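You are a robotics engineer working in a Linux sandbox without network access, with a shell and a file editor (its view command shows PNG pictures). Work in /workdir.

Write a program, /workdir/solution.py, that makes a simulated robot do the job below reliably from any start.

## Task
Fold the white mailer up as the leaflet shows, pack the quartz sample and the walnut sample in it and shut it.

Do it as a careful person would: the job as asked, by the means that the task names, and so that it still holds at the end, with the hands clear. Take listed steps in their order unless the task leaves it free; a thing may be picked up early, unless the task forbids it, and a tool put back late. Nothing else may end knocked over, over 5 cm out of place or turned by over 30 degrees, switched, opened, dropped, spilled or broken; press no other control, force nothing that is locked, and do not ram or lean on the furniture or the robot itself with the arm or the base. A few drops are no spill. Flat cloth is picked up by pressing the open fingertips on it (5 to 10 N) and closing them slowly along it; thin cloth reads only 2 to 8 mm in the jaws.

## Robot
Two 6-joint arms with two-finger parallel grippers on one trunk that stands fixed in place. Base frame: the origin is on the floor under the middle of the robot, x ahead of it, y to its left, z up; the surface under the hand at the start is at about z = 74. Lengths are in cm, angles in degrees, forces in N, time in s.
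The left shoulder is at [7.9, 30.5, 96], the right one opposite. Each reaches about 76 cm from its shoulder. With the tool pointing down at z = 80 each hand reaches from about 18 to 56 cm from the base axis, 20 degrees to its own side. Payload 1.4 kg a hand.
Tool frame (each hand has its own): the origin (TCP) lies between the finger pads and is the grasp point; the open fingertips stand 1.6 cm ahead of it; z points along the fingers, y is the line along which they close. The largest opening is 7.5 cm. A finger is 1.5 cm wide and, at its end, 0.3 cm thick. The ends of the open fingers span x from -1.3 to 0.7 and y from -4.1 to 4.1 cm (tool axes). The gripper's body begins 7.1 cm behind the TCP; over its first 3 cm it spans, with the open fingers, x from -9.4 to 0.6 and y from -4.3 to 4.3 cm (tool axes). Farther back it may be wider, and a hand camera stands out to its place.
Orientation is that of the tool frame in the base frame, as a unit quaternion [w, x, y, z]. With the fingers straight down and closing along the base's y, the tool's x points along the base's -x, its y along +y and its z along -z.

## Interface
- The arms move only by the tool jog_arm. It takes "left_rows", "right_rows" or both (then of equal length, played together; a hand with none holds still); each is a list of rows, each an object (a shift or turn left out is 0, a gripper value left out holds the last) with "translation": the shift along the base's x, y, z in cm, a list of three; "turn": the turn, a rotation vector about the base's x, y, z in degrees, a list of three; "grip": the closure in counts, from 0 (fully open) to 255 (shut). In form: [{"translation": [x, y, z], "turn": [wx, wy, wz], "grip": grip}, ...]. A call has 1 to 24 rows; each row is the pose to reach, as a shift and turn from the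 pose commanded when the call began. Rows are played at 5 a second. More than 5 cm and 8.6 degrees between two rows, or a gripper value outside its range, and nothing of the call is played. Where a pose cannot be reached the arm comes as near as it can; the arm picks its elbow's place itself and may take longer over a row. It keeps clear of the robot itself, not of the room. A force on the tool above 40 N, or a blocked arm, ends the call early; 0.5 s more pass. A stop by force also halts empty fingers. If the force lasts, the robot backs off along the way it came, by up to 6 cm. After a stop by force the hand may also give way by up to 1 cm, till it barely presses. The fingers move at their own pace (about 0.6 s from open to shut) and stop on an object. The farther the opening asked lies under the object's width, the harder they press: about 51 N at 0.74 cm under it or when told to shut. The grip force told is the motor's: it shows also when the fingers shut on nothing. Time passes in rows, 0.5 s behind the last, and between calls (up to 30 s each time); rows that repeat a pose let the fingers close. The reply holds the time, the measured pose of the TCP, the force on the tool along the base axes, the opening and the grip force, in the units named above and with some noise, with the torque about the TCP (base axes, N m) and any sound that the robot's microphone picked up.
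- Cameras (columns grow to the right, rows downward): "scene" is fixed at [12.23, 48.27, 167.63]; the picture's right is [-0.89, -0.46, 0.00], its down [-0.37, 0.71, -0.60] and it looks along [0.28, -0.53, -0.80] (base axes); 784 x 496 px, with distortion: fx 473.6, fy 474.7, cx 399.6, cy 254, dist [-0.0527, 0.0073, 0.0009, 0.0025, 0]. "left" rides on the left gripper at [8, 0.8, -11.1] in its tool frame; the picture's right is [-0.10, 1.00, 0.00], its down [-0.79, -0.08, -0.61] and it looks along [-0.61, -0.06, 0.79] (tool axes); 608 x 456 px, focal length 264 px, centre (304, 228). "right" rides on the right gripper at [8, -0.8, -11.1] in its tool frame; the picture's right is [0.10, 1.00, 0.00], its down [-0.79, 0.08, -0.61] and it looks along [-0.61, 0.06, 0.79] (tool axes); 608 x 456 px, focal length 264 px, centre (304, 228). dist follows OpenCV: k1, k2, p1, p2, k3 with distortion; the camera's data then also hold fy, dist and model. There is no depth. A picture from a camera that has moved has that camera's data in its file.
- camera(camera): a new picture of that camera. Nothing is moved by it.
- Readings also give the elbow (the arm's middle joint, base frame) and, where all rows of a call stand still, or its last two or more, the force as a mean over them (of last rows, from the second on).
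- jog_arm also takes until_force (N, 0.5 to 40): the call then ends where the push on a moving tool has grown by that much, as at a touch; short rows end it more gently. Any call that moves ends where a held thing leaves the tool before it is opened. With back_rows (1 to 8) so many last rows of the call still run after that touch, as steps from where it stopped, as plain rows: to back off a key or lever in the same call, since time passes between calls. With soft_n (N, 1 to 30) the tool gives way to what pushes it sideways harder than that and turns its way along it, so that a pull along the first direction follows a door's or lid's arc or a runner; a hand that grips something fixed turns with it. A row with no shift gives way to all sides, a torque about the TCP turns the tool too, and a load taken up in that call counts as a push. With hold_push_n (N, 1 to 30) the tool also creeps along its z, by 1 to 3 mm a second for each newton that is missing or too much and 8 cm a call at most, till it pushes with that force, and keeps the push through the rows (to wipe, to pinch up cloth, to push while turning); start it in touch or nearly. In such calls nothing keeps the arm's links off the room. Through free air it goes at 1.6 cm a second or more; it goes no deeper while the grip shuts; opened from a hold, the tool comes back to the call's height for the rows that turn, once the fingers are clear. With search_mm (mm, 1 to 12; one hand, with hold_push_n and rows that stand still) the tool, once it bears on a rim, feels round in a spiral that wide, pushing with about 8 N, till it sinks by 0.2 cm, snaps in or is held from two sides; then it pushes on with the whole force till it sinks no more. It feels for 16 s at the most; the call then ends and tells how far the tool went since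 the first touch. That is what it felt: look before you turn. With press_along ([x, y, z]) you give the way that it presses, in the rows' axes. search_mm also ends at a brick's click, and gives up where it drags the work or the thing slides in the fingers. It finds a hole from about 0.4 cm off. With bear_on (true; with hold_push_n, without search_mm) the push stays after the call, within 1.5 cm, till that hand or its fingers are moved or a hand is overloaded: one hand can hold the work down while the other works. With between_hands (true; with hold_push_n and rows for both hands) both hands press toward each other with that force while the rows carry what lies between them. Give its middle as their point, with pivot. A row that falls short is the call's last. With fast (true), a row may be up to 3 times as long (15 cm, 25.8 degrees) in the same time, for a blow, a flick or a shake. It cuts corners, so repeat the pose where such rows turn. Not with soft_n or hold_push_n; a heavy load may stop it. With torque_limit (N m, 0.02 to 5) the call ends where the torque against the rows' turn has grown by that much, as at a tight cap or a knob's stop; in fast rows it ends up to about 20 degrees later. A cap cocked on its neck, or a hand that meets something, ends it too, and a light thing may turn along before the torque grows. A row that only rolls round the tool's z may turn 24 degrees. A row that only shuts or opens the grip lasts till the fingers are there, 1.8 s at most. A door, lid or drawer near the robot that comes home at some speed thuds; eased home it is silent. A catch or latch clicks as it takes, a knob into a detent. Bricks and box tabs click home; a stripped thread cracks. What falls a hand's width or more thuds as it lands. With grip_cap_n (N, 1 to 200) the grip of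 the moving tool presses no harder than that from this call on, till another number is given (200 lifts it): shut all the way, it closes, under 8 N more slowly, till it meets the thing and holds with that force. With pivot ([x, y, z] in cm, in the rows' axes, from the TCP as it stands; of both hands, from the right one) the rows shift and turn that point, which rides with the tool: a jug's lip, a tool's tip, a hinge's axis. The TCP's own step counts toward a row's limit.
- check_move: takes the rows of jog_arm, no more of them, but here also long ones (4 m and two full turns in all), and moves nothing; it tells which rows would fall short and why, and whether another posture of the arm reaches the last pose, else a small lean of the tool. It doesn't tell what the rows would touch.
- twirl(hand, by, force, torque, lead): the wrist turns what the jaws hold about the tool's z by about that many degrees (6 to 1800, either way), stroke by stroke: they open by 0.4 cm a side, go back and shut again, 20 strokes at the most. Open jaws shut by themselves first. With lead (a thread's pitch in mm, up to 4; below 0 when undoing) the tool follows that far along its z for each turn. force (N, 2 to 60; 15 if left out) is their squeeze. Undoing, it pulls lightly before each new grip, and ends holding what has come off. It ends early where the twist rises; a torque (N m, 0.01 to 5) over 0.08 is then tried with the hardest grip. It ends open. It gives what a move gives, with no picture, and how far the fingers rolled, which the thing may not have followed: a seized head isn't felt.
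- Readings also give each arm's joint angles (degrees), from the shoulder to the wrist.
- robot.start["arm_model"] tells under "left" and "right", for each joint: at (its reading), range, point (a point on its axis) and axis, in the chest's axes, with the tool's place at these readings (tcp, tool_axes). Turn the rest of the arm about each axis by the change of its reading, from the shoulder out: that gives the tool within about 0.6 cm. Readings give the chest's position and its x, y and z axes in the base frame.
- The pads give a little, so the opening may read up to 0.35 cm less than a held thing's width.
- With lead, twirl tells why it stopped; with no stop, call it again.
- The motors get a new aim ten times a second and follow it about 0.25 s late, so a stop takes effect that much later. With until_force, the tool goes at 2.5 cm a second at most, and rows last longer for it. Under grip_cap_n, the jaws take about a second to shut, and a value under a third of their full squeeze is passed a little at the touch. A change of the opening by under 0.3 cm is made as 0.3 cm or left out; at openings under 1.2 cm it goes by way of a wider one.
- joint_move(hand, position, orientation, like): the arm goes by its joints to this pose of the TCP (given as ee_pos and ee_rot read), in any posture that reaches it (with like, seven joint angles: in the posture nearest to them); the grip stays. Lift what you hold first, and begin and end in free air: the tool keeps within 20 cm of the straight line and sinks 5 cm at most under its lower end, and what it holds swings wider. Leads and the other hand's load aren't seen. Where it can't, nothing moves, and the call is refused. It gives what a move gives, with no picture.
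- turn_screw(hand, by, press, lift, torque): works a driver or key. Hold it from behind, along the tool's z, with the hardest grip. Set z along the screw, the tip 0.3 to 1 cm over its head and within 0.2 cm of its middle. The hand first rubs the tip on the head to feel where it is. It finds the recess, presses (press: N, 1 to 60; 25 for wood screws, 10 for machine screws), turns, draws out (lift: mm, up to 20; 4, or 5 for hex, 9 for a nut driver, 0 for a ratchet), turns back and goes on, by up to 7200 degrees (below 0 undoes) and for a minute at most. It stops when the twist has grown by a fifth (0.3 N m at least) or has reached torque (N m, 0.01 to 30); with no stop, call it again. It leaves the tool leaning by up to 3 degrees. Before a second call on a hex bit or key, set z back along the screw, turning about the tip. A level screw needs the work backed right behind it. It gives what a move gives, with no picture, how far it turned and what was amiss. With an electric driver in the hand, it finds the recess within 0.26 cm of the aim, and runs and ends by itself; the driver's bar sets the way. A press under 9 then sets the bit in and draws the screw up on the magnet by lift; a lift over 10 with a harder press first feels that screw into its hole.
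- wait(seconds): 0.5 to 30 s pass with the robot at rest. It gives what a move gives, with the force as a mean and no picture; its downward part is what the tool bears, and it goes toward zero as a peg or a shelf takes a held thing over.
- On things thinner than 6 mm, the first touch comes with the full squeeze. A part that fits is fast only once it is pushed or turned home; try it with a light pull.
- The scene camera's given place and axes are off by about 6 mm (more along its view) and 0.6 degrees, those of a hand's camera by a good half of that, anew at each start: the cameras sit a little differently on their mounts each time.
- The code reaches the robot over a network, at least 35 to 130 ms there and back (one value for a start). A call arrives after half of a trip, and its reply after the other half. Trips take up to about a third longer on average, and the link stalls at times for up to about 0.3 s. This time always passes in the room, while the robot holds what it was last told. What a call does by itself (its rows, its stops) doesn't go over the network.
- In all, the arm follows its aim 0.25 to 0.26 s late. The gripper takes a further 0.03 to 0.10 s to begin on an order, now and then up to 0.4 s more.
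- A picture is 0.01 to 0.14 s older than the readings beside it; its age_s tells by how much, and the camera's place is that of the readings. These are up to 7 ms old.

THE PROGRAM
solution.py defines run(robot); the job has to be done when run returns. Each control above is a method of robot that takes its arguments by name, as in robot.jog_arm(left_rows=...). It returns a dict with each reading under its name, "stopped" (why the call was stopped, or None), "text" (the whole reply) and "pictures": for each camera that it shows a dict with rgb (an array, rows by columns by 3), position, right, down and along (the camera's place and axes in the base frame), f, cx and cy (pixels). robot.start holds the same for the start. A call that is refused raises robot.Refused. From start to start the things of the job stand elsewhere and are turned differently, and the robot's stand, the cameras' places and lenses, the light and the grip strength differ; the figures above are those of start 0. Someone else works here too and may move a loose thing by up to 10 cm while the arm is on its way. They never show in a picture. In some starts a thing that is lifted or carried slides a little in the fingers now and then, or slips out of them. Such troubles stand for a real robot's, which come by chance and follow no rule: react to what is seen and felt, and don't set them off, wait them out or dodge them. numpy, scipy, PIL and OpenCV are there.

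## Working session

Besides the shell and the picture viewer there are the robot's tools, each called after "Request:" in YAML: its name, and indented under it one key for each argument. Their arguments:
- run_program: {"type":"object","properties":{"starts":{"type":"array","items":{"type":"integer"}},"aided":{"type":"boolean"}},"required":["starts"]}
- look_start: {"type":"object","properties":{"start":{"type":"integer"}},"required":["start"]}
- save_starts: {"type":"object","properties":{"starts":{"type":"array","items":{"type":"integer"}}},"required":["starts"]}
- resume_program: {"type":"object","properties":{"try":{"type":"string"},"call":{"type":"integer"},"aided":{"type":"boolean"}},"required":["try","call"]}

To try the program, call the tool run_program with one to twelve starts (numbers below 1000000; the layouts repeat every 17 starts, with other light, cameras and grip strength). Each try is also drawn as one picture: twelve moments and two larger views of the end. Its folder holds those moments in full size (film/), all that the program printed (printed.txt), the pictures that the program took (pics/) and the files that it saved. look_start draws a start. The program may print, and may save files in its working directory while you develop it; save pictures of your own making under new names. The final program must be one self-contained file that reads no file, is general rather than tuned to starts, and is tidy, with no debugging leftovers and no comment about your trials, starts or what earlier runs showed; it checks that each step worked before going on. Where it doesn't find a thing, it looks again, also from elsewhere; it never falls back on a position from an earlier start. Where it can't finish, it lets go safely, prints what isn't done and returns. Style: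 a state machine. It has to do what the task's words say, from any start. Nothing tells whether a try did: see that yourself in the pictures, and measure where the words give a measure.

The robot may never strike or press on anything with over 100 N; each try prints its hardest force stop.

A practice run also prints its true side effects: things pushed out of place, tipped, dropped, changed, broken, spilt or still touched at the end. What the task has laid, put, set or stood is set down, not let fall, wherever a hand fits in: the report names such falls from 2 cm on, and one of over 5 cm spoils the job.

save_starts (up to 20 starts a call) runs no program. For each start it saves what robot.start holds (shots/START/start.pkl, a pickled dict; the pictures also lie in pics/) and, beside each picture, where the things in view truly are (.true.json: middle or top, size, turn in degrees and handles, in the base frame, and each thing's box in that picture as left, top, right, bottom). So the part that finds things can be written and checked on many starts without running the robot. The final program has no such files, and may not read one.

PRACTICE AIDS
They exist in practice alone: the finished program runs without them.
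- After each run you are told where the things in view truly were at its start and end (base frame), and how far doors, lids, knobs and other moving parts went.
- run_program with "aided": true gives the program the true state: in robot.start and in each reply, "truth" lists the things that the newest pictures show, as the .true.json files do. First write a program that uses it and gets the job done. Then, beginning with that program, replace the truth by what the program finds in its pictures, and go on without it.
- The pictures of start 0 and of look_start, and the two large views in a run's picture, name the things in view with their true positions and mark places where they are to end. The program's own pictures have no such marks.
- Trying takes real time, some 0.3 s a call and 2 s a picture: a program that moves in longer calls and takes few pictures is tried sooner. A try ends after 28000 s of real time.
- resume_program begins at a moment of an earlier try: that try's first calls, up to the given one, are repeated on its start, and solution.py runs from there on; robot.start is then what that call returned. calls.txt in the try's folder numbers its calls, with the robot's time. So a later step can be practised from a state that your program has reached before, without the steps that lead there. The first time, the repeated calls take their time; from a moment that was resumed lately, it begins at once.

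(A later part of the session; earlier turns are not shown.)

```bash
cd /workdir && cat src/40* src/42* src/45*
```

```text
# ------------------------------------------------------------------ seeing the mailer

CAMERAS = ('left', 'right', 'scene')
FINGERTIP = np.array([0.65, 3.85, 0.9])
HAND_SPREAD = np.array([0.4, 0.4, 0.4, 3, 1, 3, 0.15, 0.15, 0.12, 0.15, 0.25, 0, 0.04, 0.04, 0.06, 0.35, 0.35, 0.35])
SCENE_SPREAD = np.array([0.0] * 12 + [0.6, 0.6, 1.0, 0.6, 0.6, 0.6])
VIEW_SLACK = np.array([0.06, 0.06, 0.06, 0.15, 0.15, 0.15])


class Calibration:
    """For each camera the twelve errors of its arm and the six of its mount."""

    def __init__(self, errors=None):
        self.errors = np.zeros((3, 18)) if errors is None else errors
        self.arms = {hand: Arm(hand, errors[:12]) for hand, errors in zip(HANDS, self.errors)}


class View:
    """A picture, with its camera and how the arms stood."""

    def __init__(self, camera, picture, joints, openings):
        self.camera, self.joints, self.openings = camera, joints, openings
        self.rgb = picture['rgb']
        self.blue = cv2.GaussianBlur(self.rgb[..., 2].astype(np.float32), (0, 0), 0.7)
        self.focal = np.array([picture['f'], picture.get('fy', picture['f'])], float)
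        self.middle = np.array([picture['cx'], picture['cy']], float) - 0.5
        self.distortion = picture.get('dist')
        self.frame = pose(picture['position'], axes_from(picture['along'], picture['right']))
        self.mount = self.frame
        if camera in HANDS:
            self.mount = inverse(link_frames(SHOULDER[camera], joints[camera])[6]) @ self.frame
        self.clear = None

    def frame_by(self, calibration):
        """The camera's pose; a hand's camera errs about the fingertips, which it sees."""
        error = shifted(calibration.errors[CAMERAS.index(self.camera), 12:])
        if self.camera not in HANDS:
            return self.mount @ error
        pivot = pose(FINGERTIP * (1, 0, 1))
        return calibration.arms[self.camera].tool(self.joints[self.camera]) @ pivot @ error @ inverse(pivot) @ self.mount

    def place(self, calibration):
        """Set the camera's pose, and mark the pixels that the arms leave clear."""
        self.frame = self.frame_by(calibration)
        covered = np.zeros(self.blue.shape, np.uint8)
        shell = np.array([unit(p) for p in itertools.product((-1, 0, 1), repeat=3) if any(p)]) * 1.05
        for hand, arm in calibration.arms.items():
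            middles = arm.balls(self.joints[hand], self.openings[hand])
            pixels, depth = self.project(middles[:, None] + BALL_RADIUS[:, None, None] * shell)
            for outline in pixels[(depth > 1.5).all(1)]:
                cv2.fillConvexPoly(covered, cv2.convexHull(outline.round().astype(np.int32)), 1)
        covered = cv2.morphologyEx(covered, cv2.MORPH_CLOSE, np.ones((15, 15), np.uint8))
        self.clear = 1 - cv2.dilate(covered, np.ones((7, 7), np.uint8)).astype(np.float32)
        return self

    def project(self, points):
        local = (points - self.frame[:3, 3]) @ self.frame[:3, :3]
        depth = local[..., 2]
        flat = np.clip(local[..., :2] / np.maximum(depth, 1e-3)[..., None], -8, 8)
        if self.distortion is not None:
            k1, k2, p1, p2, k3 = self.distortion
            x, y = np.moveaxis(np.clip(flat, -1.5, 1.5), -1, 0)
            r2 = x * x + y * y
            k = 1 + r2 * (k1 + r2 * (k2 + r2 * k3))
            flat = np.stack([x * k + 2 * p1 * x * y + p2 * (r2 + 2 * x * x),
                             y * k + p1 * (r2 + 2 * y * y) + 2 * p2 * x * y], -1)
        return flat * self.focal + self.middle, depth

    @staticmethod
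    def sample(image, pixels):
        pixels = pixels.astype(np.float32)
        return cv2.remap(image, pixels[..., 0], pixels[..., 1], cv2.INTER_LINEAR)


def mount_shift(views):
    """How far a hand's camera sits off its given place, by where its pictures show the open fingertips."""
    view, image = views[0], np.max([view.blue for view in views], 0)
    rays, tips = [], []
    for side in SIDES:
        tip = FINGERTIP * (1, side, 1)
        local = carry(inverse(view.mount), tip)
        corner = (local[:2] / local[2] * view.focal + view.middle).round().astype(int) - (25, 26)
        window = image[corner[1]:corner[1] + 62, corner[0]:corner[0] + 50]
        dark, light = np.percentile(window, 5), np.median(window[:8])
        finger = np.clip((light - window) / (light - dark + 1e-6) * 2 - 0.5, 0, 1)
        rows, columns = np.indices(window.shape)
        last_row = np.interp(60, np.cumsum(finger.sum(1)), rows[:, 0] + 0.5)
        end = finger * np.clip(last_row - rows + 0.5, 0, 1)
        pixel = corner + np.array([(end * columns).sum(), (end * rows).sum()]) / (end.sum() + 1e-6)
        ray = view.mount[:3, :3] @ unit([*(pixel - view.middle) / view.focal, 1])
        rays.append(np.eye(3) - np.outer(ray, ray))
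        tips.append(rays[-1] @ (tip - view.mount[:3, 3]))
    shift = np.linalg.solve(sum(rays), sum(tips))
    return shift if np.linalg.norm(shift) < 1.5 else np.zeros(3)


def meetings(eye, points, frames, margin):
    """How far beyond each point the line of sight meets each panel; infinite where it passes by."""
    beyond = []
    for name in NAMES:
        back, panel = inverse(frames[name]), PANELS[name]
        start, ends = carry(back, eye), carry(back, points)
        share = start[2] / (start[2] - ends[:, 2] + 1e-9)
        inside = ((start + share[:, None] * (ends - start)) @ panel.normals.T - panel.bounds).max(1) < margin
        beyond.append(np.where(inside & (share > 0), share - 1, np.inf))
    return np.array(beyond).T * np.linalg.norm(points - eye, axis=1)[:, None]


def dot(a, b):
    return (a * b).sum(-1)


class Edges:
    """Where a view should show a step from white card to the bench or to the card's dark cut face."""

    def __init__(self, view, mailer):
        self.view = view
        frames = mailer.frames()
        stack = np.array([frames[name] for name in NAMES])
        index, side = np.tile(np.arange(len(EDGE_PANEL)), 2), np.repeat([1, -1], len(EDGE_PANEL))
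        panel, parent = EDGE_PANEL[index], EDGE_PARENT[index]
        points, along, out = (np.einsum('nij,nj->ni', stack[panel, :3, :3], way[index])
                              for way in (EDGE_POINT, EDGE_ALONG, EDGE_OUT))
        points, face, eye = points + stack[panel, :3, 3], stack[panel, :3, 2], view.frame[:3, 3]
        sight = (points - eye) / np.linalg.norm(points - eye, axis=1)[:, None]
        across = np.cross(sight, along) * side[:, None]
        across /= np.linalg.norm(across, axis=1)[:, None] + 1e-9
        cut_shows = (parent < 0) & (dot(out, sight) < -0.3)
        corner = face * (np.sign(dot(face, across)) * np.where(cut_shows, -1, 1))[:, None]
        points = points + CARD / 2 * np.where(parent[:, None] < 0, corner, across)
        pixels, depth = view.project(points)
        on_bench = points + sight * ((BENCH - points[:, 2]) / np.minimum(sight[:, 2], -1e-3))[:, None]
        open_view = (on_bench[:, 0] < 85) & (np.abs(on_bench[:, 1]) < 62)
        white, beside = (np.isfinite(meetings(eye, points + gap * across, frames, 0)).any(1) for gap in (-0.35, 0.2))
        own = (panel[:, None] == np.arange(len(NAMES))) | (parent[:, None] == np.arange(len(NAMES)))
        shown = white & (cut_shows | (open_view & ~beside & (dot(across, out) > 0)))
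        shown &= (depth > 3) & (view.sample(view.clear, pixels[None])[0] > 0.99)
        shown &= ~((meetings(eye, points, frames, 0.2) < -0.4) & ~own).any(1)
        self.panel, self.points, self.pixels = panel[shown], points[shown], pixels[shown]
        tangent = view.project(self.points + 0.01 * along[shown])[0] - self.pixels
        step = (view.project(self.points + 0.01 * across[shown])[0] - self.pixels) / 0.01
        normal = tangent[:, ::-1] * (1, -1) / (np.linalg.norm(tangent, axis=1)[:, None] + 1e-9)
        scale = (normal * step).sum(1)
        self.normal = normal * np.sign(scale)[:, None]
        gradient = across[shown] * np.abs(scale)[:, None]
        self.response = np.hstack([gradient, np.cross(self.points, gradient)])

    def search(self, reach):
        """For each edge point how many pixels off the picture has it, and how sure that is, from 0 to 1."""
        if not len(self.points):
            return np.zeros(0), np.zeros(0)
        steps = np.arange(-reach - 1.5, reach + 1.6, 0.5)
        pixels = self.pixels[:, None] + self.normal[:, None] * steps[:, None]
        profile = self.view.sample(self.view.blue, pixels)
        clear = self.view.sample(self.view.clear, pixels) > 0.99
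        inner, outer = profile[:, :-4], profile[:, 4:]
        drop = (inner - outer) * (clear[:, :-4] & clear[:, 4:])
        contrast = drop / (inner + 10) * np.clip((inner - 60) / 40, 0, 1)
        offsets = steps[2:-2]
        peak = (drop[:, 1:-1] >= drop[:, :-2]) & (drop[:, 1:-1] >= drop[:, 2:])
        sure = np.clip((contrast[:, 1:-1] - 0.04) / 0.15, 0, 1) * peak
        best = (sure * (1 - 0.5 * (offsets[1:-1] / reach) ** 2)).argmax(1)
        rows = np.arange(len(best))
        a, b, c = (drop[rows, best + k] for k in range(3))
        fine = np.clip(0.5 * (a - c) / (a - 2 * b + c - 1e-6), -1, 1)
        return offsets[best + 1] + 0.5 * fine, sure[rows, best]


class Fit:
    """A mailer, and if asked a calibration, moved from a guess till the edges lie on those of the pictures."""

    def __init__(self, views, guess, calibration, box_spread, hinge_spread, reaches=(16, 10, 6, 4, 3, 2), calibrate=False):
        self.views, self.guess, self.errors, self.calibrate = views, guess, calibration.errors, calibrate
        self.calibration = calibration
        parts = [box_spread, [hinge_spread.get(name, 0) for name in HINGES], np.tile(VIEW_SLACK, len(views))]
        parts += [HAND_SPREAD, HAND_SPREAD, SCENE_SPREAD] * calibrate
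        self.spread, self.bounds = np.concatenate(parts), np.cumsum([len(part) for part in parts])
        change = np.zeros(len(self.spread))
        for reach in reaches:
            self.apply(change * self.spread)
            rows, offsets, weights = self.measure(reach)
            step = np.zeros(len(change))
            for scale in reach * np.array([1, 0.5, 0.25, 0.17]):
                weight = weights / (scale ** 2 + (offsets - rows @ step) ** 2) / 4
                step = np.linalg.solve((rows.T * weight) @ rows + np.eye(len(step)), rows.T @ (weight * offsets) - change)
            change += step
        self.apply(change * self.spread)
        edges = [Edges(view, self.mailer) for view in views]
        self.panels = np.concatenate([edge.panel for edge in edges])
        self.sure = np.concatenate([edge.search(2)[1] for edge in edges])
        self.score = self.sure.sum() - 0.3 * len(self.sure) - (change[6:self.bounds[1]] ** 2).sum() / 2

    def share(self):
        """What share of the edges that should show the pictures bear out."""
        return self.sure.sum() / (len(self.sure) + 10)

    def apply(self, change):
        box, hinges, slack, errors = np.split(change, self.bounds[:3])
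        self.mailer = Mailer(self.guess.frame @ shifted(box),
                             {name: self.guess.angles[name] + d for name, d in zip(HINGES, hinges)})
        if self.calibrate:
            self.calibration = Calibration(self.errors + errors.reshape(3, -1))
        for view, own in zip(self.views, slack.reshape(-1, 6)):
            view.frame = view.frame_by(self.calibration) @ shifted(own)

    def measure(self, reach):
        """How each edge point would move with each unknown, how far off it is, and how sure that is."""
        frames = self.mailer.frames()
        hinges = np.array([twist(frames[name][:3, :3] @ PANELS[name].axis, carry(frames[name], PANELS[name].crease))
                           for name in HINGES])
        nudged = [Calibration(self.calibration.errors + 0.01 * error) for error in np.eye(18) if self.calibrate]
        rows, found = [], []
        for k, view in enumerate(self.views):
            edges = Edges(view, self.mailer)
            row = np.zeros((len(edges.panel), len(self.spread)))
            box, creases, slack, errors = np.split(row, self.bounds[:3], axis=1)
            box[:] = edges.response @ np.array(free_twists(self.mailer.frame)).T
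            creases[:] = (edges.response @ hinges.T) * CARRIES[edges.panel]
            slack[:, 6 * k:6 * k + 6] = -edges.response @ np.array(free_twists(view.frame)).T
            for index, calibration in enumerate(nudged, 18 * CAMERAS.index(view.camera)):
                motion = view.frame_by(calibration) @ inverse(view.frame_by(self.calibration))
                errors[:, index] = -edges.response @ [*motion[:3, 3], *np.radians(rotation_vector(motion))] / 0.01
            rows.append(row * self.spread)
            found.append(edges.search(reach))
        return np.vstack(rows), *np.hstack(found)


# ------------------------------------------------------------------ searching the bench

CELL = 0.5
GRID = np.stack([*np.meshgrid(np.arange(5, 90, CELL), np.arange(-72, 72, CELL), indexing='ij')], -1)


def from_above(view, image, height=BENCH):
    """An image of a view as a map of the bench, and where that map is valid."""
    points = np.dstack([GRID, np.full(GRID.shape[:2], height)])
    pixels, depth = view.project(points)
    steep = view.frame[2, 3] - height > 0.3 * np.linalg.norm(points - view.frame[:3, 3], axis=2)
    return view.sample(image, pixels), (view.sample(view.clear, pixels) > 0.99) & (depth > 3) & steep


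def find_blank(views):
    """The flat blank whose outline lies best on the steps from white to dark."""
    slopes, counts = np.zeros((2, *GRID.shape[:2]), np.float32), np.zeros(GRID.shape[:2], np.float32)
    for view in views:
        blue, valid = from_above(view, view.blue)
        slope = np.array(np.gradient(cv2.GaussianBlur(np.log(blue + 10), (0, 0), 1.0)))
        valid = cv2.erode(valid.astype(np.uint8), np.ones((5, 5), np.uint8))
        slopes += valid * slope / np.maximum(np.hypot(*slope), 0.04)
        counts += valid
    slopes = [cv2.GaussianBlur(slope / np.maximum(counts, 1), (0, 0), 1.0) for slope in slopes]
    cut, half, best = EDGE_PARENT < 0, int(31 / CELL), (-np.inf,)
    for yaw in range(0, 360, 3):
        axes = rotation(Z * yaw)[:2]
        cells = tuple((EDGE_POINT[cut] @ axes.T / CELL + half).round().astype(int).T)
        score = 0
        for slope, outward in zip(slopes, axes @ EDGE_OUT[cut].T):
            kernel = np.zeros((2 * half + 1, 2 * half + 1), np.float32)
            np.add.at(kernel, cells, -outward)
            score = score + cv2.filter2D(slope, -1, kernel, borderType=cv2.BORDER_CONSTANT)
        best = max(best, (score.max(), *GRID[np.unravel_index(score.argmax(), score.shape)], yaw))
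    return Mailer.lying(*best[1:])


# ------------------------------------------------------------------ keeping clear

ROBOT_DECK = (np.array([-20, -45, 81.0]), np.array([15.7, 45, 86.0]))


def slab_distance(points, frame, outline, thickness):
    """About how far points are from a convex slab that lies round the x-y plane of its frame."""
    local = carry(inverse(frame), points)
    normals, bounds = half_planes(outline)
    beside = (local @ normals.T - bounds).max(-1)
    return np.hypot(np.maximum(beside, 0), np.maximum(np.abs(local[..., 2]) - thickness / 2, 0))


class Room:
    """What one arm has to keep clear of: bench, robot, mailer, samples and whatever else stands about."""

    def __init__(self, arm, opening, other_arm, mailer, samples, clutter):
        self.arm, self.opening, self.other_arm, self.clutter = arm, opening, other_arm, clutter
        self.slabs = [(frame, SAMPLE_OUTLINE, SAMPLE[2]) for frame in samples]
        if mailer:
            self.slabs += [(frame, PANELS[name].outline, CARD) for name, frame in mailer.frames().items()]

    def clearance(self, postures, fingers=True):
        """For each set of joint angles the least gap round the arm, with or without its fingers."""
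        balls = np.array([self.arm.balls(joints, self.opening) for joints in postures])
        deck = np.linalg.norm(np.maximum(np.maximum(ROBOT_DECK[0] - balls, balls - ROBOT_DECK[1]), 0), axis=-1)
        squares = (balls ** 2).sum(-1)[..., None] + (self.other_arm ** 2).sum(-1) - 2 * balls @ self.other_arm.T
        arm = (np.sqrt(np.maximum(squares, 0)) - BALL_RADIUS).min(-1)
        gaps = [balls[..., 2] - BENCH, deck - 1, arm - 2, map_value(self.clutter, balls)]
        gaps += [slab_distance(balls, *slab) for slab in self.slabs]
        return (np.min(gaps, 0) - BALL_RADIUS)[:, fingers | (BALL_SIDE == 0)].min(1)

    def passes(self, a, b, ends, gap):
        """Whether the straight way between two postures is clear; less will do close to the whole way's ends."""
        postures = np.linspace(a, b, int(joint_span(a, b) / 2) + 2)
        needed = np.min([np.minimum(gap, own - 0.3 + np.abs(postures - end).max(1) / 12) for end, own in ends], 0)
        return bool((self.clearance(postures) >= needed).all())

    def way(self, start, goal, gap=2.0):
        """Postures that lead from start to goal clear of everything, or None."""
        ends = list(zip((start, goal), self.clearance([start, goal])))
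        if self.passes(start, goal, ends, gap):
            return [start, goal]
        random = np.random.default_rng(0)
        trees = ([[start]], [[goal]])
        for attempt in range(400):
            tree, other = trees[attempt % 2], trees[1 - attempt % 2]
            branch = tree[random.integers(len(tree))]
            tool = self.arm.tool(branch[-1])
            tool[:3, 3] += (Z * random.uniform(0, 1) - tool[:3, 2] * random.uniform(0, 1)) * random.uniform(3, 14)
            stray = random.normal(size=6) * (5, 5, 3, 12, 12, 20) * min(1.0, attempt / 40)
            posture = self.arm.joints(shifted_in_place(tool, stray))
            if joint_margin(posture) < 4 or not self.passes(branch[-1], posture, ends, gap):
                continue
            tree.append(branch + [posture])
            for rest in sorted(other, key=lambda b: joint_span(posture, b[-1]))[:3]:
                if self.passes(posture, rest[-1], ends, gap):
                    way = tree[-1] + rest[::-1]
                    return self.shortened(way[::-1] if attempt % 2 else way, ends, gap)
        return None

    def shortened(self, way, ends, gap):
        for k in range(len(way) - 2, 0, -1):
            if self.passes(way[k - 1], way[k + 1], ends, gap):
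                del way[k]
        return way


def joint_span(a, b):
    return float((np.abs(a - b) * (1.5, 1.5, 1.3, 1, 0.8, 0.5)).max())


def shifted_in_place(tool, six):
    return pose(tool[:3, 3] + six[:3], rotation(six[3:]) @ tool[:3, :3])
```

```bash
cd /workdir && cat src/50* src/60* src/62* src/65*
```

```text
# ------------------------------------------------------------------ moving

SHUT, OPEN = 0.0, 7.5


class Setback(Exception):
    """A step did not go as it should."""


def quaternion_axes(quaternion):
    w, *vector = unit(quaternion)
    size = np.linalg.norm(vector)
    return rotation(np.array(vector) / (size + 1e-12) * math.degrees(2 * math.atan2(size, w)))


class Rig:
    """Moves the hands to true poses, whatever their readings' errors, and takes pictures."""

    def __init__(self, robot):
        self.robot = robot
        self.reply = robot.start
        self.calibration = Calibration()
        self.command = {hand: self.reading(hand) for hand in HANDS}
        self.target = {hand: self.tool(hand) for hand in HANDS}
        self.jaws = {hand: OPEN for hand in HANDS}
        self.holding = set()
        self.heard = []

    def recalibrate(self, calibration):
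        self.calibration = calibration
        self.target = {hand: self.tool(hand) for hand in HANDS}

    def arm(self, hand):
        return self.calibration.arms[hand]

    def reading(self, hand):
        return pose(self.reply[hand + '_ee_pos'], quaternion_axes(self.reply[hand + '_ee_rot']))

    def joints(self, hand):
        return solve_joints(SHOULDER[hand], self.reading(hand))

    def tool(self, hand):
        return self.arm(hand).tool(self.joints(hand))

    def strain(self, hand):
        """How far the fingertips are told to go beyond where they are."""
        return carry(self.target[hand], TIP) - carry(self.tool(hand), TIP)

    def opening(self, hand):
        return self.reply[hand + '_opening']

    def force(self, hand):
        return np.array(self.reply[hand + '_contact_force'], float)

    def as_command(self, hand, tool):
        return link_frames(SHOULDER[hand], self.arm(hand).joints(tool))[6]

    def move(self, paths, jaws=None, step=3.0, turn=7.5, rest=0, **options):
        """Take the hands through their lists of poses together; False if that was cut short.

        jaws gives for a hand its opening, or one for each pose."""
        jaws = jaws or {}
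        paths = {hand: [self.target[hand]] for hand in jaws if hand not in paths} | paths
        count = max(map(len, paths.values()))
        paths = {hand: [self.target[hand], *path] + path[-1:] * (count - len(path)) for hand, path in paths.items()}
        widths = {hand: np.broadcast_to(jaws.get(hand, self.jaws[hand]), count) for hand in paths}
        rows = {hand: [] for hand in paths}
        for k in range(count):
            gaps = np.array([apart(path[k], path[k + 1]) for path in paths.values()])
            parts = max(1, math.ceil((gaps / (step, turn)).max() - 1e-3))
            for hand, path in paths.items():
                before = widths[hand][max(k - 1, 0)]
                rows[hand] += [(between(path[k], path[k + 1], share), before + share * (widths[hand][k] - before))
                               for share in np.arange(1, parts + 1) / parts]
        rows = {hand: row + row[-1:] * rest for hand, row in rows.items()}
        total = len(next(iter(rows.values())))
        return all(self.jog({hand: row[k:k + 22] for hand, row in rows.items()}, options) for k in range(0, total, 22))

    def jog(self, rows, options):
        commands = {hand: [self.as_command(hand, tool) for tool, _ in row] for hand, row in rows.items()}
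        lead = max((np.array(apart(self.command[h], commands[h][0])) / (4.9, 8.4)).max() for h in rows)
        arguments = {}
        for hand, row in rows.items():
            start = self.command[hand]
            extra = [between(start, commands[hand][0], k / math.ceil(lead)) for k in range(1, math.ceil(lead))]
            widths = [row[0][1]] * len(extra) + [width for _, width in row]
            arguments[hand + '_rows'] = [
                {'translation': (aim[:3, 3] - start[:3, 3]).tolist(),
                 'turn': rotation_vector(aim[:3, :3] @ start[:3, :3].T).tolist(),
                 'grip': int(round(255 * (1 - width / OPEN)))} for aim, width in zip(extra + commands[hand], widths)]
        self.reply = self.robot.jog_arm(**arguments, **options)
        self.heard += re.findall(r'\w+', self.reply.get('heard', ''))
        cut_short = bool(self.reply['stopped']) or any('reach' in key for key in self.reply)
        brushed = re.search(r'row (\d+) \((\w+) hand\): the held thing left', self.reply['stopped'] or '')
        for hand, row in rows.items():
            self.command[hand], (self.target[hand], self.jaws[hand]) = commands[hand][-1], row[-1]
            if cut_short:
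                self.command[hand], self.target[hand] = self.reading(hand), self.tool(hand)
        if brushed and brushed[2] not in self.holding:
            done = max(0, int(brushed[1]) - 1 - len(extra))
            return self.jog({hand: row[done:] for hand, row in rows.items()}, options)
        return not cut_short

    def wait(self, seconds):
        self.reply = self.robot.wait(seconds=seconds)

    def look(self, camera):
        return self.view(camera, self.robot.camera(camera=camera)['pictures'][camera])

    def view(self, camera, picture):
        joints, openings = ({hand: read(hand) for hand in HANDS} for read in (self.joints, self.opening))
        return View(camera, picture, joints, openings).place(self.calibration)


# ------------------------------------------------------------------ the job

SAMPLE = np.array([10.0, 5.0, 1.8])
SAMPLE_OUTLINE = np.array([(5, 2.5, 0), (-5, 2.5, 0), (-5, -2.5, 0), (5, -2.5, 0)], float)
EYE, SIGHT = np.array([8, 0, -11.1]), unit((-0.36, 0, 0.93))
OWN_SIDE = {'left': 1, 'right': -1}
ON_BENCH = np.array([1, 1, 0, 0, 0, 3.0])
HELD = np.array([1, 1, 0.3, 2, 1, 3.0])


def leaning(toward, lean, camera):
    """The tool's axes with its wrist leaning toward one heading and its camera on the side of another."""
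    c, s = cos_sin(lean)
    return axes_from(-c * Z - s * heading(toward), heading(camera))


def moved(tool, shift):
    return pose(tool[:3, 3] + shift, tool[:3, :3])


def raised(tool, height):
    return moved(tool, height * Z)


def withdrawn(tool, distance):
    return tool @ pose(-distance * Z)


class Stance:
    """Poses of a hand, given in the mailer's frame, mirrored in x if asked, with heights above its underside."""

    def __init__(self, mailer, mirror=1):
        self.origin = carry(mailer.frame, -Z * CARD / 2)
        self.axes = mailer.frame[:3, :3] * (mirror, 1, 1)

    def point(self, place):
        return self.origin + self.axes @ place

    def local(self, point):
        return self.axes.T @ (point - self.origin)

    def hand(self, tip, lean=(0, 0), camera=180):
        """The fingertips at tip, the wrist leaning toward +x and +y by lean, the camera on the side of that heading."""
        axes = axes_from(-self.axes @ [*np.tan(np.radians(lean)), 1], self.axes @ heading(camera))
        return pose(self.point(tip) - axes @ TIP, axes)


def by_finger(tool, opening, side):
    """The pose of open jaws whose finger toward side stands where the tool's shut fingers stood."""
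    return tool @ pose(-np.sign(tool[:3, 1] @ side) * opening / 2 * Y)


def behind(angle, radius, gap=0.45):
    """Where, across a crease and above the bench, a fingertip pushes its flap to this angle."""
    c, s = cos_sin(angle)
    return radius * c + gap * s, CARD / 2 + radius * s - gap * c


def other(hand):
    return HANDS[1 - HANDS.index(hand)]


class Worker:
    """What is known of the bench, and the motions and looks that all steps share."""

    def __init__(self, robot):
        self.rig = Rig(robot)
        self.mailer = None
        self.edge = None
        self.samples = {}
        self.packed = []
        self.fixtures = []
        self.holding = self.rig.holding

    def room(self, hand, mailer=None):
        rig, mate = self.rig, other(hand)
        return Room(hand, rig.opening(hand), arm_balls(mate, rig.joints(mate), rig.opening(mate)),
                    mailer or self.mailer, self.fixtures + [(f, SAMPLE_OUTLINE, SAMPLE[2]) for f in self.samples.values()])

    def merit(self, hand, path, mailer=None):
        """How roomy a list of poses is, for the joints and for all but the fingers."""
        postures = [solve_joints(hand, tool) for tool in path]
        return min(min(map(joint_margin, postures)) / 4, self.room(hand, mailer).clearance(postures, False).min())

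    def go(self, hand, tool, opening=None):
        """Bring a hand to a pose by a clear way."""
        rig, room = self.rig, self.room(hand)
        opening = rig.jaws[hand] if opening is None else opening
        room.opening = max(room.opening, opening)
        goal = solve_joints(hand, tool)
        way = room.way(rig.joints(hand), goal) if joint_margin(goal) > 0 else None
        if way is None:
            raise Setback(f'the {hand} hand finds no clear way')
        path = [link_frames(hand, joints)[6] for a, b in zip(way, way[1:])
                for joints in np.linspace(a, b, int(joint_span(a, b) / 6) + 2)[1:]]
        self.move({hand: path}, {hand: opening}, step=4, rest=1)

    def move(self, paths, jaws=None, **options):
        if not self.rig.move(paths, jaws, **options):
            raise Setback('a move was cut short')

    def grip_on(self, hand, panel='front'):
        """For a hand that pinches a panel, the function that gives its pose for each state of the mailer."""
        grip = inverse(self.mailer.frames()[panel]) @ self.rig.tool(hand)
        grip = pose(grip[:3, 3] * (1, 1, 0), axes_from(grip[:3, 2] * (1, 1, 0), grip[:3, 0] * (1, 1, 0)))
        return lambda mailer, angle: mailer.folded({panel: angle}).frames()[panel] @ grip

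    def bear_down(self, hand, tool, newtons):
        """Aim a hand deeper and deeper below a pose till it presses that hard; the depth that this took."""
        self.move({hand: [tool]}, rest=2)
        free = self.rig.force(hand)[2]
        for depth in np.arange(0.4, 1.5, 0.2):
            self.move({hand: [raised(tool, -depth)]}, rest=2)
            if self.rig.force(hand)[2] - free > newtons - 2:
                break
        return depth

    def let_go(self, hand, opening=3.0, distance=5.0):
        self.holding.discard(hand)
        self.move({}, {hand: opening}, rest=2)
        self.move({hand: [withdrawn(self.rig.target[hand], distance)]}, step=1.5)

    def park(self, hand):
        side = OWN_SIDE[hand]
        self.go(hand, pose((26, side * 44, 94), leaning(0, 0, 180 + side * 35)))

    def overlook(self, hand, point):
        """Hold a hand above its side of the bench, its camera toward a point."""
        side = OWN_SIDE[hand]
        tools = []
        for bearing, lean, far in itertools.product((90, 110, 70, 130), (15, 25, 5), (34, 30)):
            axes = leaning(side * bearing, lean, side * bearing)
            tools.append(pose(point - far * axes @ SIGHT - axes @ EYE, axes))
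        self.go(hand, max(tools, key=lambda tool: min(3.0, self.merit(hand, [tool]))))

    def viewpoints(self, hand, target, count=150):
        """Roomy poses from which a hand's camera sees a point past its fingers."""
        random, room, found = np.random.default_rng(1), self.room(hand), []
        for _ in range(count * 6):
            axes = leaning(random.uniform(0, 360), random.uniform(0, 60), random.uniform(0, 360))
            sight = axes @ SIGHT
            tool = pose(target - sight * random.uniform(23, 30) - axes @ EYE, axes)
            if sight[2] < -0.55 and joint_margin(solve_joints(hand, tool)) > 8:
                found.append(tool)
        gaps = room.clearance([solve_joints(hand, tool) for tool in found[:count]]) if found else []
        return [tool for tool, gap in zip(found, gaps) if gap > 3]

    def calibrate(self):
        """Learn the errors of joints and cameras from pictures of the flat blank."""
        rig, views, errors = self.rig, [], np.zeros((3, 12))
        for hand in HANDS:
            tools = self.viewpoints(hand, carry(self.mailer.frame, (0, 2, 0)))
            postures = np.array([solve_joints(hand, tool) for tool in tools]) * (2, 1, 1, 1, 2, 0.5)
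            chosen = [0]
            while len(chosen) < 7:
                chosen.append(int(np.linalg.norm(postures[:, None] - postures[chosen], axis=2).min(1).argmax()))
            for index in sorted(chosen[1:], key=lambda k: postures[k, 5]):
                self.go(hand, tools[index], OPEN)
                views.append(rig.look(hand))
            errors[CAMERAS.index(hand), 6:9] = mount_shift(views[-6:])
            self.park(hand)
        views.append(rig.look('scene'))
        for view in views:
            view.place(Calibration(errors)).mask_arms(Calibration(errors))
        mailer, calibration = fit(views, self.mailer, Calibration(errors), ON_BENCH, None, (30, 20, 12, 8, 5, 3, 2), True)
        found, expected = agreement(views, mailer)
        if found < 0.8 * expected:
            raise Setback('the pictures of the blank do not agree')
        self.mailer = mailer
        rig.recalibrate(calibration)

    def survey(self, guesses, spread=(), box=ON_BENCH):
        """Observe the mailer with the empty hands held above it."""
        self.mailer = guesses[len(guesses) // 2]
        for hand in HANDS:
            if hand not in self.holding:
                self.overlook(hand, self.mailer.centre + 3 * Z)
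        self.observe(guesses, spread, box)

    def observe(self, guesses, spread=(), box=ON_BENCH, cameras=CAMERAS):
        """Fit each guess to new pictures, with the creases named in spread free, and keep the best."""
        views = [self.rig.look(camera) for camera in cameras]
        spread = {**{name: 1.0 for name in HINGES if abs(guesses[0].angles[name]) > 5}, **dict.fromkeys(spread, 8.0)}
        fits = []
        for guess in guesses:
            mailer, _ = fit(views, guess, self.rig.calibration, box, spread, (16, 10, 6, 4, 3, 2))
            found, expected = agreement(views, mailer)
            fits.append((found - 0.3 * expected, found / (expected + 1), mailer, [view.slack for view in views]))
        _, share, self.mailer, slacks = max(fits, key=lambda f: f[0])
        for view, view.slack in zip(views, slacks):
            view.place(self.rig.calibration)
        self.views = views
        self.trace('seen')
        if share < 0.45:
            raise Setback('the mailer does not look as it should')


class Packer(Worker):
    """Moves the samples: first out of the way, later into the box."""

    def sample_grasps(self, frame):
        """Poses of jaws round a sample, the upright ones first."""
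        grasps = []
        for lean, flip in itertools.product((0, 10, -10, 20, -20, 30, -30, 45, -45), (1, -1)):
            c, s = cos_sin(lean)
            axes = axes_from(frame[:3, :3] @ (s, 0, -c), flip * frame[:3, 0])
            grasps.append(pose(carry(frame, (0, 0, -0.5)) - axes @ TIP, axes))
        return grasps

    def move_aside(self, name, hand):
        frame = self.samples.pop(name)
        spots = [pose((max(self.edge + 9, 30), OWN_SIDE[hand] * 50, frame[2, 3]), rotation(Z * yaw))
                 for yaw in range(-180, 180, 30)]
        plans = [(grasp, spot @ inverse(frame) @ grasp, spot) for grasp in self.sample_grasps(frame) for spot in spots
                 if abs(wrap(yaw_of(spot) - yaw_of(frame))) < 100]
        take, leave, spot = max(plans, key=lambda p: min(3, self.merit(hand, [raised(p[0], 4), p[0], p[1]]))
                                - apart(p[0], p[1])[1] / 100 - abs(p[2][1, 0]))
        self.go(hand, raised(take, 4), OPEN)
        self.move({hand: [take]}, step=1.5)
        self.move({}, {hand: SHUT}, rest=3)
        self.trace('taken', [hand])
        self.move({hand: [raised(take, 1), raised(leave, 1), raised(leave, 0.3), leave]}, step=2, rest=1)
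        self.trace('left', [hand])
        self.move({}, {hand: OPEN}, rest=2)
        self.move({hand: [raised(leave, 6)]})
        self.samples[name] = spot

    def plan_carry(self, hand, frame, layer):
        """The best grasp of a sample, and its way: low round the lid's wing, over the side wall and down."""
        box, out, plans = self.mailer.level().frame, -OWN_SIDE[hand], []
        level, over = CARD / 2 + SAMPLE[2] * (layer + 0.5), WALL + SAMPLE[2] / 2 + 1.3
        for grasp, yaw, wide in itertools.product(self.sample_grasps(frame), (0, 180), (20, 23)):
            stops = [(out * wide, 12, 2), (out * wide, 1, 2), (out * 17, -1, 2), (out * 17, -1, over),
                     (0, -1, over), (0, -0.3, over - 1), (0, -0.3, level)]
            way = [raised(grasp, 1)] + [box @ pose(stop, rotation(Z * yaw)) @ inverse(frame) @ grasp for stop in stops]
            turn = apart(way[0], way[-1])[1]
            if turn < 150:
                merit = min(1.0, self.merit(hand, [raised(grasp, 4), *way, between(way[1], way[2], 0.6)]))
                plans.append((merit - turn / 500 - wide / 30, grasp, way))
        return max(plans, key=lambda plan: plan[0])

    def pack(self, name, hand, layer):
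        rig, frame = self.rig, self.samples.pop(name)
        merit, take, way = self.plan_carry(hand, frame, layer)
        self.trace(f'plan {merit:.1f} {take[:3, 2]} {take[:3, 0]}')
        self.go(hand, raised(take, 4), OPEN)
        self.move({hand: [take]}, step=1.5)
        self.move({}, {hand: SHUT}, rest=3)
        self.holding.add(hand)
        self.trace('taken', [hand])
        self.move({hand: way[:-1]}, step=2, rest=1)
        self.trace('over', [hand])
        self.move({hand: [raised(way[-1], 0.5), raised(way[-1], -0.1)]}, step=1, rest=2)
        self.trace('down', [hand])
        self.holding.discard(hand)
        self.move({}, {hand: SAMPLE[1] + 0.7}, rest=2)
        self.trace('open', [hand])
        self.move({hand: [raised(way[-1], 1), way[-2], raised(way[-3], 1)]}, step=1.5)
        self.packed.append(name)
BLANK_MIDDLE = np.array([0, 5.0, 0])
PRESS_SPOTS = np.array([(x, y, 0.0) for x, y in both_halves(
    [(4, -9.3), (12, -8.6), (13.2, -3), (13.2, 3), (19.5, -2), (19.5, 2), (12, 8.6), (11.2, 17.8), (4, 19), (3.5, 25.5)])])
CREEP = 1.15


class Dragger(Worker):
    """Slides the flat blank about under two fingertips."""

    def see_blank(self):
        views = [self.rig.look(camera) for camera in CAMERAS]
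        self.mailer, _ = fit(views, find_blank(views), self.rig.calibration, ON_BENCH, None, (16, 10, 6, 4, 3, 2))
        self.views = views
        self.trace('seen')

    def drag(self, goal):
        """Slide the blank to the open middle of the bench, turn it there, and slide it on to the goal."""
        clearing = np.array([max(38, self.edge + 13), 7, goal.centre[2]])
        for _ in range(10):
            middle, turn = carry(self.mailer.frame, BLANK_MIDDLE), wrap(goal.yaw - self.mailer.yaw)
            shift = carry(goal.frame, BLANK_MIDDLE) - middle
            if abs(goal.centre[0] - self.mailer.centre[0]) < 1 and abs(shift[1]) < 2 and abs(turn) < 5:
                return
            if abs(turn) > 25:
                shift = clearing - middle
                turn = turn if np.linalg.norm(shift) < 8 else 0
            self.stroke(middle, CREEP * shift * min(1.0, 16 / np.linalg.norm(shift)), np.clip(CREEP * turn, -60, 60))
            self.see_blank()
        raise Setback('the blank will not slide into place')

    def stroke_paths(self, hand, middle, shift, turn):
        """The way of one hand's fingertips, on a flap well out to its side."""
        ideal = middle + 16 * OWN_SIDE[hand] * heading(90 - turn / 2)
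        plans = []
        for spot in sorted(carry(self.mailer.frame, PRESS_SPOTS), key=lambda p: np.linalg.norm(p - ideal))[:5]:
            tips = [carry(turned(Z, middle, share * turn), spot) + share * shift for share in np.linspace(0, 1, 6)]
            for lean in (12, 25, 40):
                path = []
                for tip in tips:
                    toward = math.degrees(math.atan2(*(SHOULDER[hand] - tip)[1::-1]))
                    axes = leaning(toward - 25 * OWN_SIDE[hand], lean, toward)
                    path.append(pose((*tip[:2], BENCH - 0.2) - axes @ TIP, axes))
                inside = min(tip[0] for tip in tips) - self.edge - 1
                plans.append((min(2.0, inside, self.merit(hand, path)), path))
        return max(plans, key=lambda plan: plan[0])[1]

    def stroke(self, middle, shift, turn):
        rig, paths = self.rig, {}
        for hand in HANDS:
            paths[hand] = self.stroke_paths(hand, middle, shift, turn)
            self.go(hand, raised(paths[hand][0], 3), SHUT)
        self.move({hand: [raised(path[0], 1.2), path[0], path[0]] for hand, path in paths.items()}, step=1)
        self.move({hand: path[1:] for hand, path in paths.items()}, step=1.5)
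        self.move({hand: [moved(path[-1], rig.strain(hand) * (1, 1, 0))] for hand, path in paths.items()}, step=0.6)
        ends = {hand: moved(rig.target[hand], -rig.strain(hand) * (1, 1, 0)) for hand in HANDS}
        self.move({hand: [raised(end, 0.3), raised(end, 1), raised(end, 3)] for hand, end in ends.items()}, step=1.2)
        for hand in HANDS:
            self.overlook(hand, middle + shift)
```

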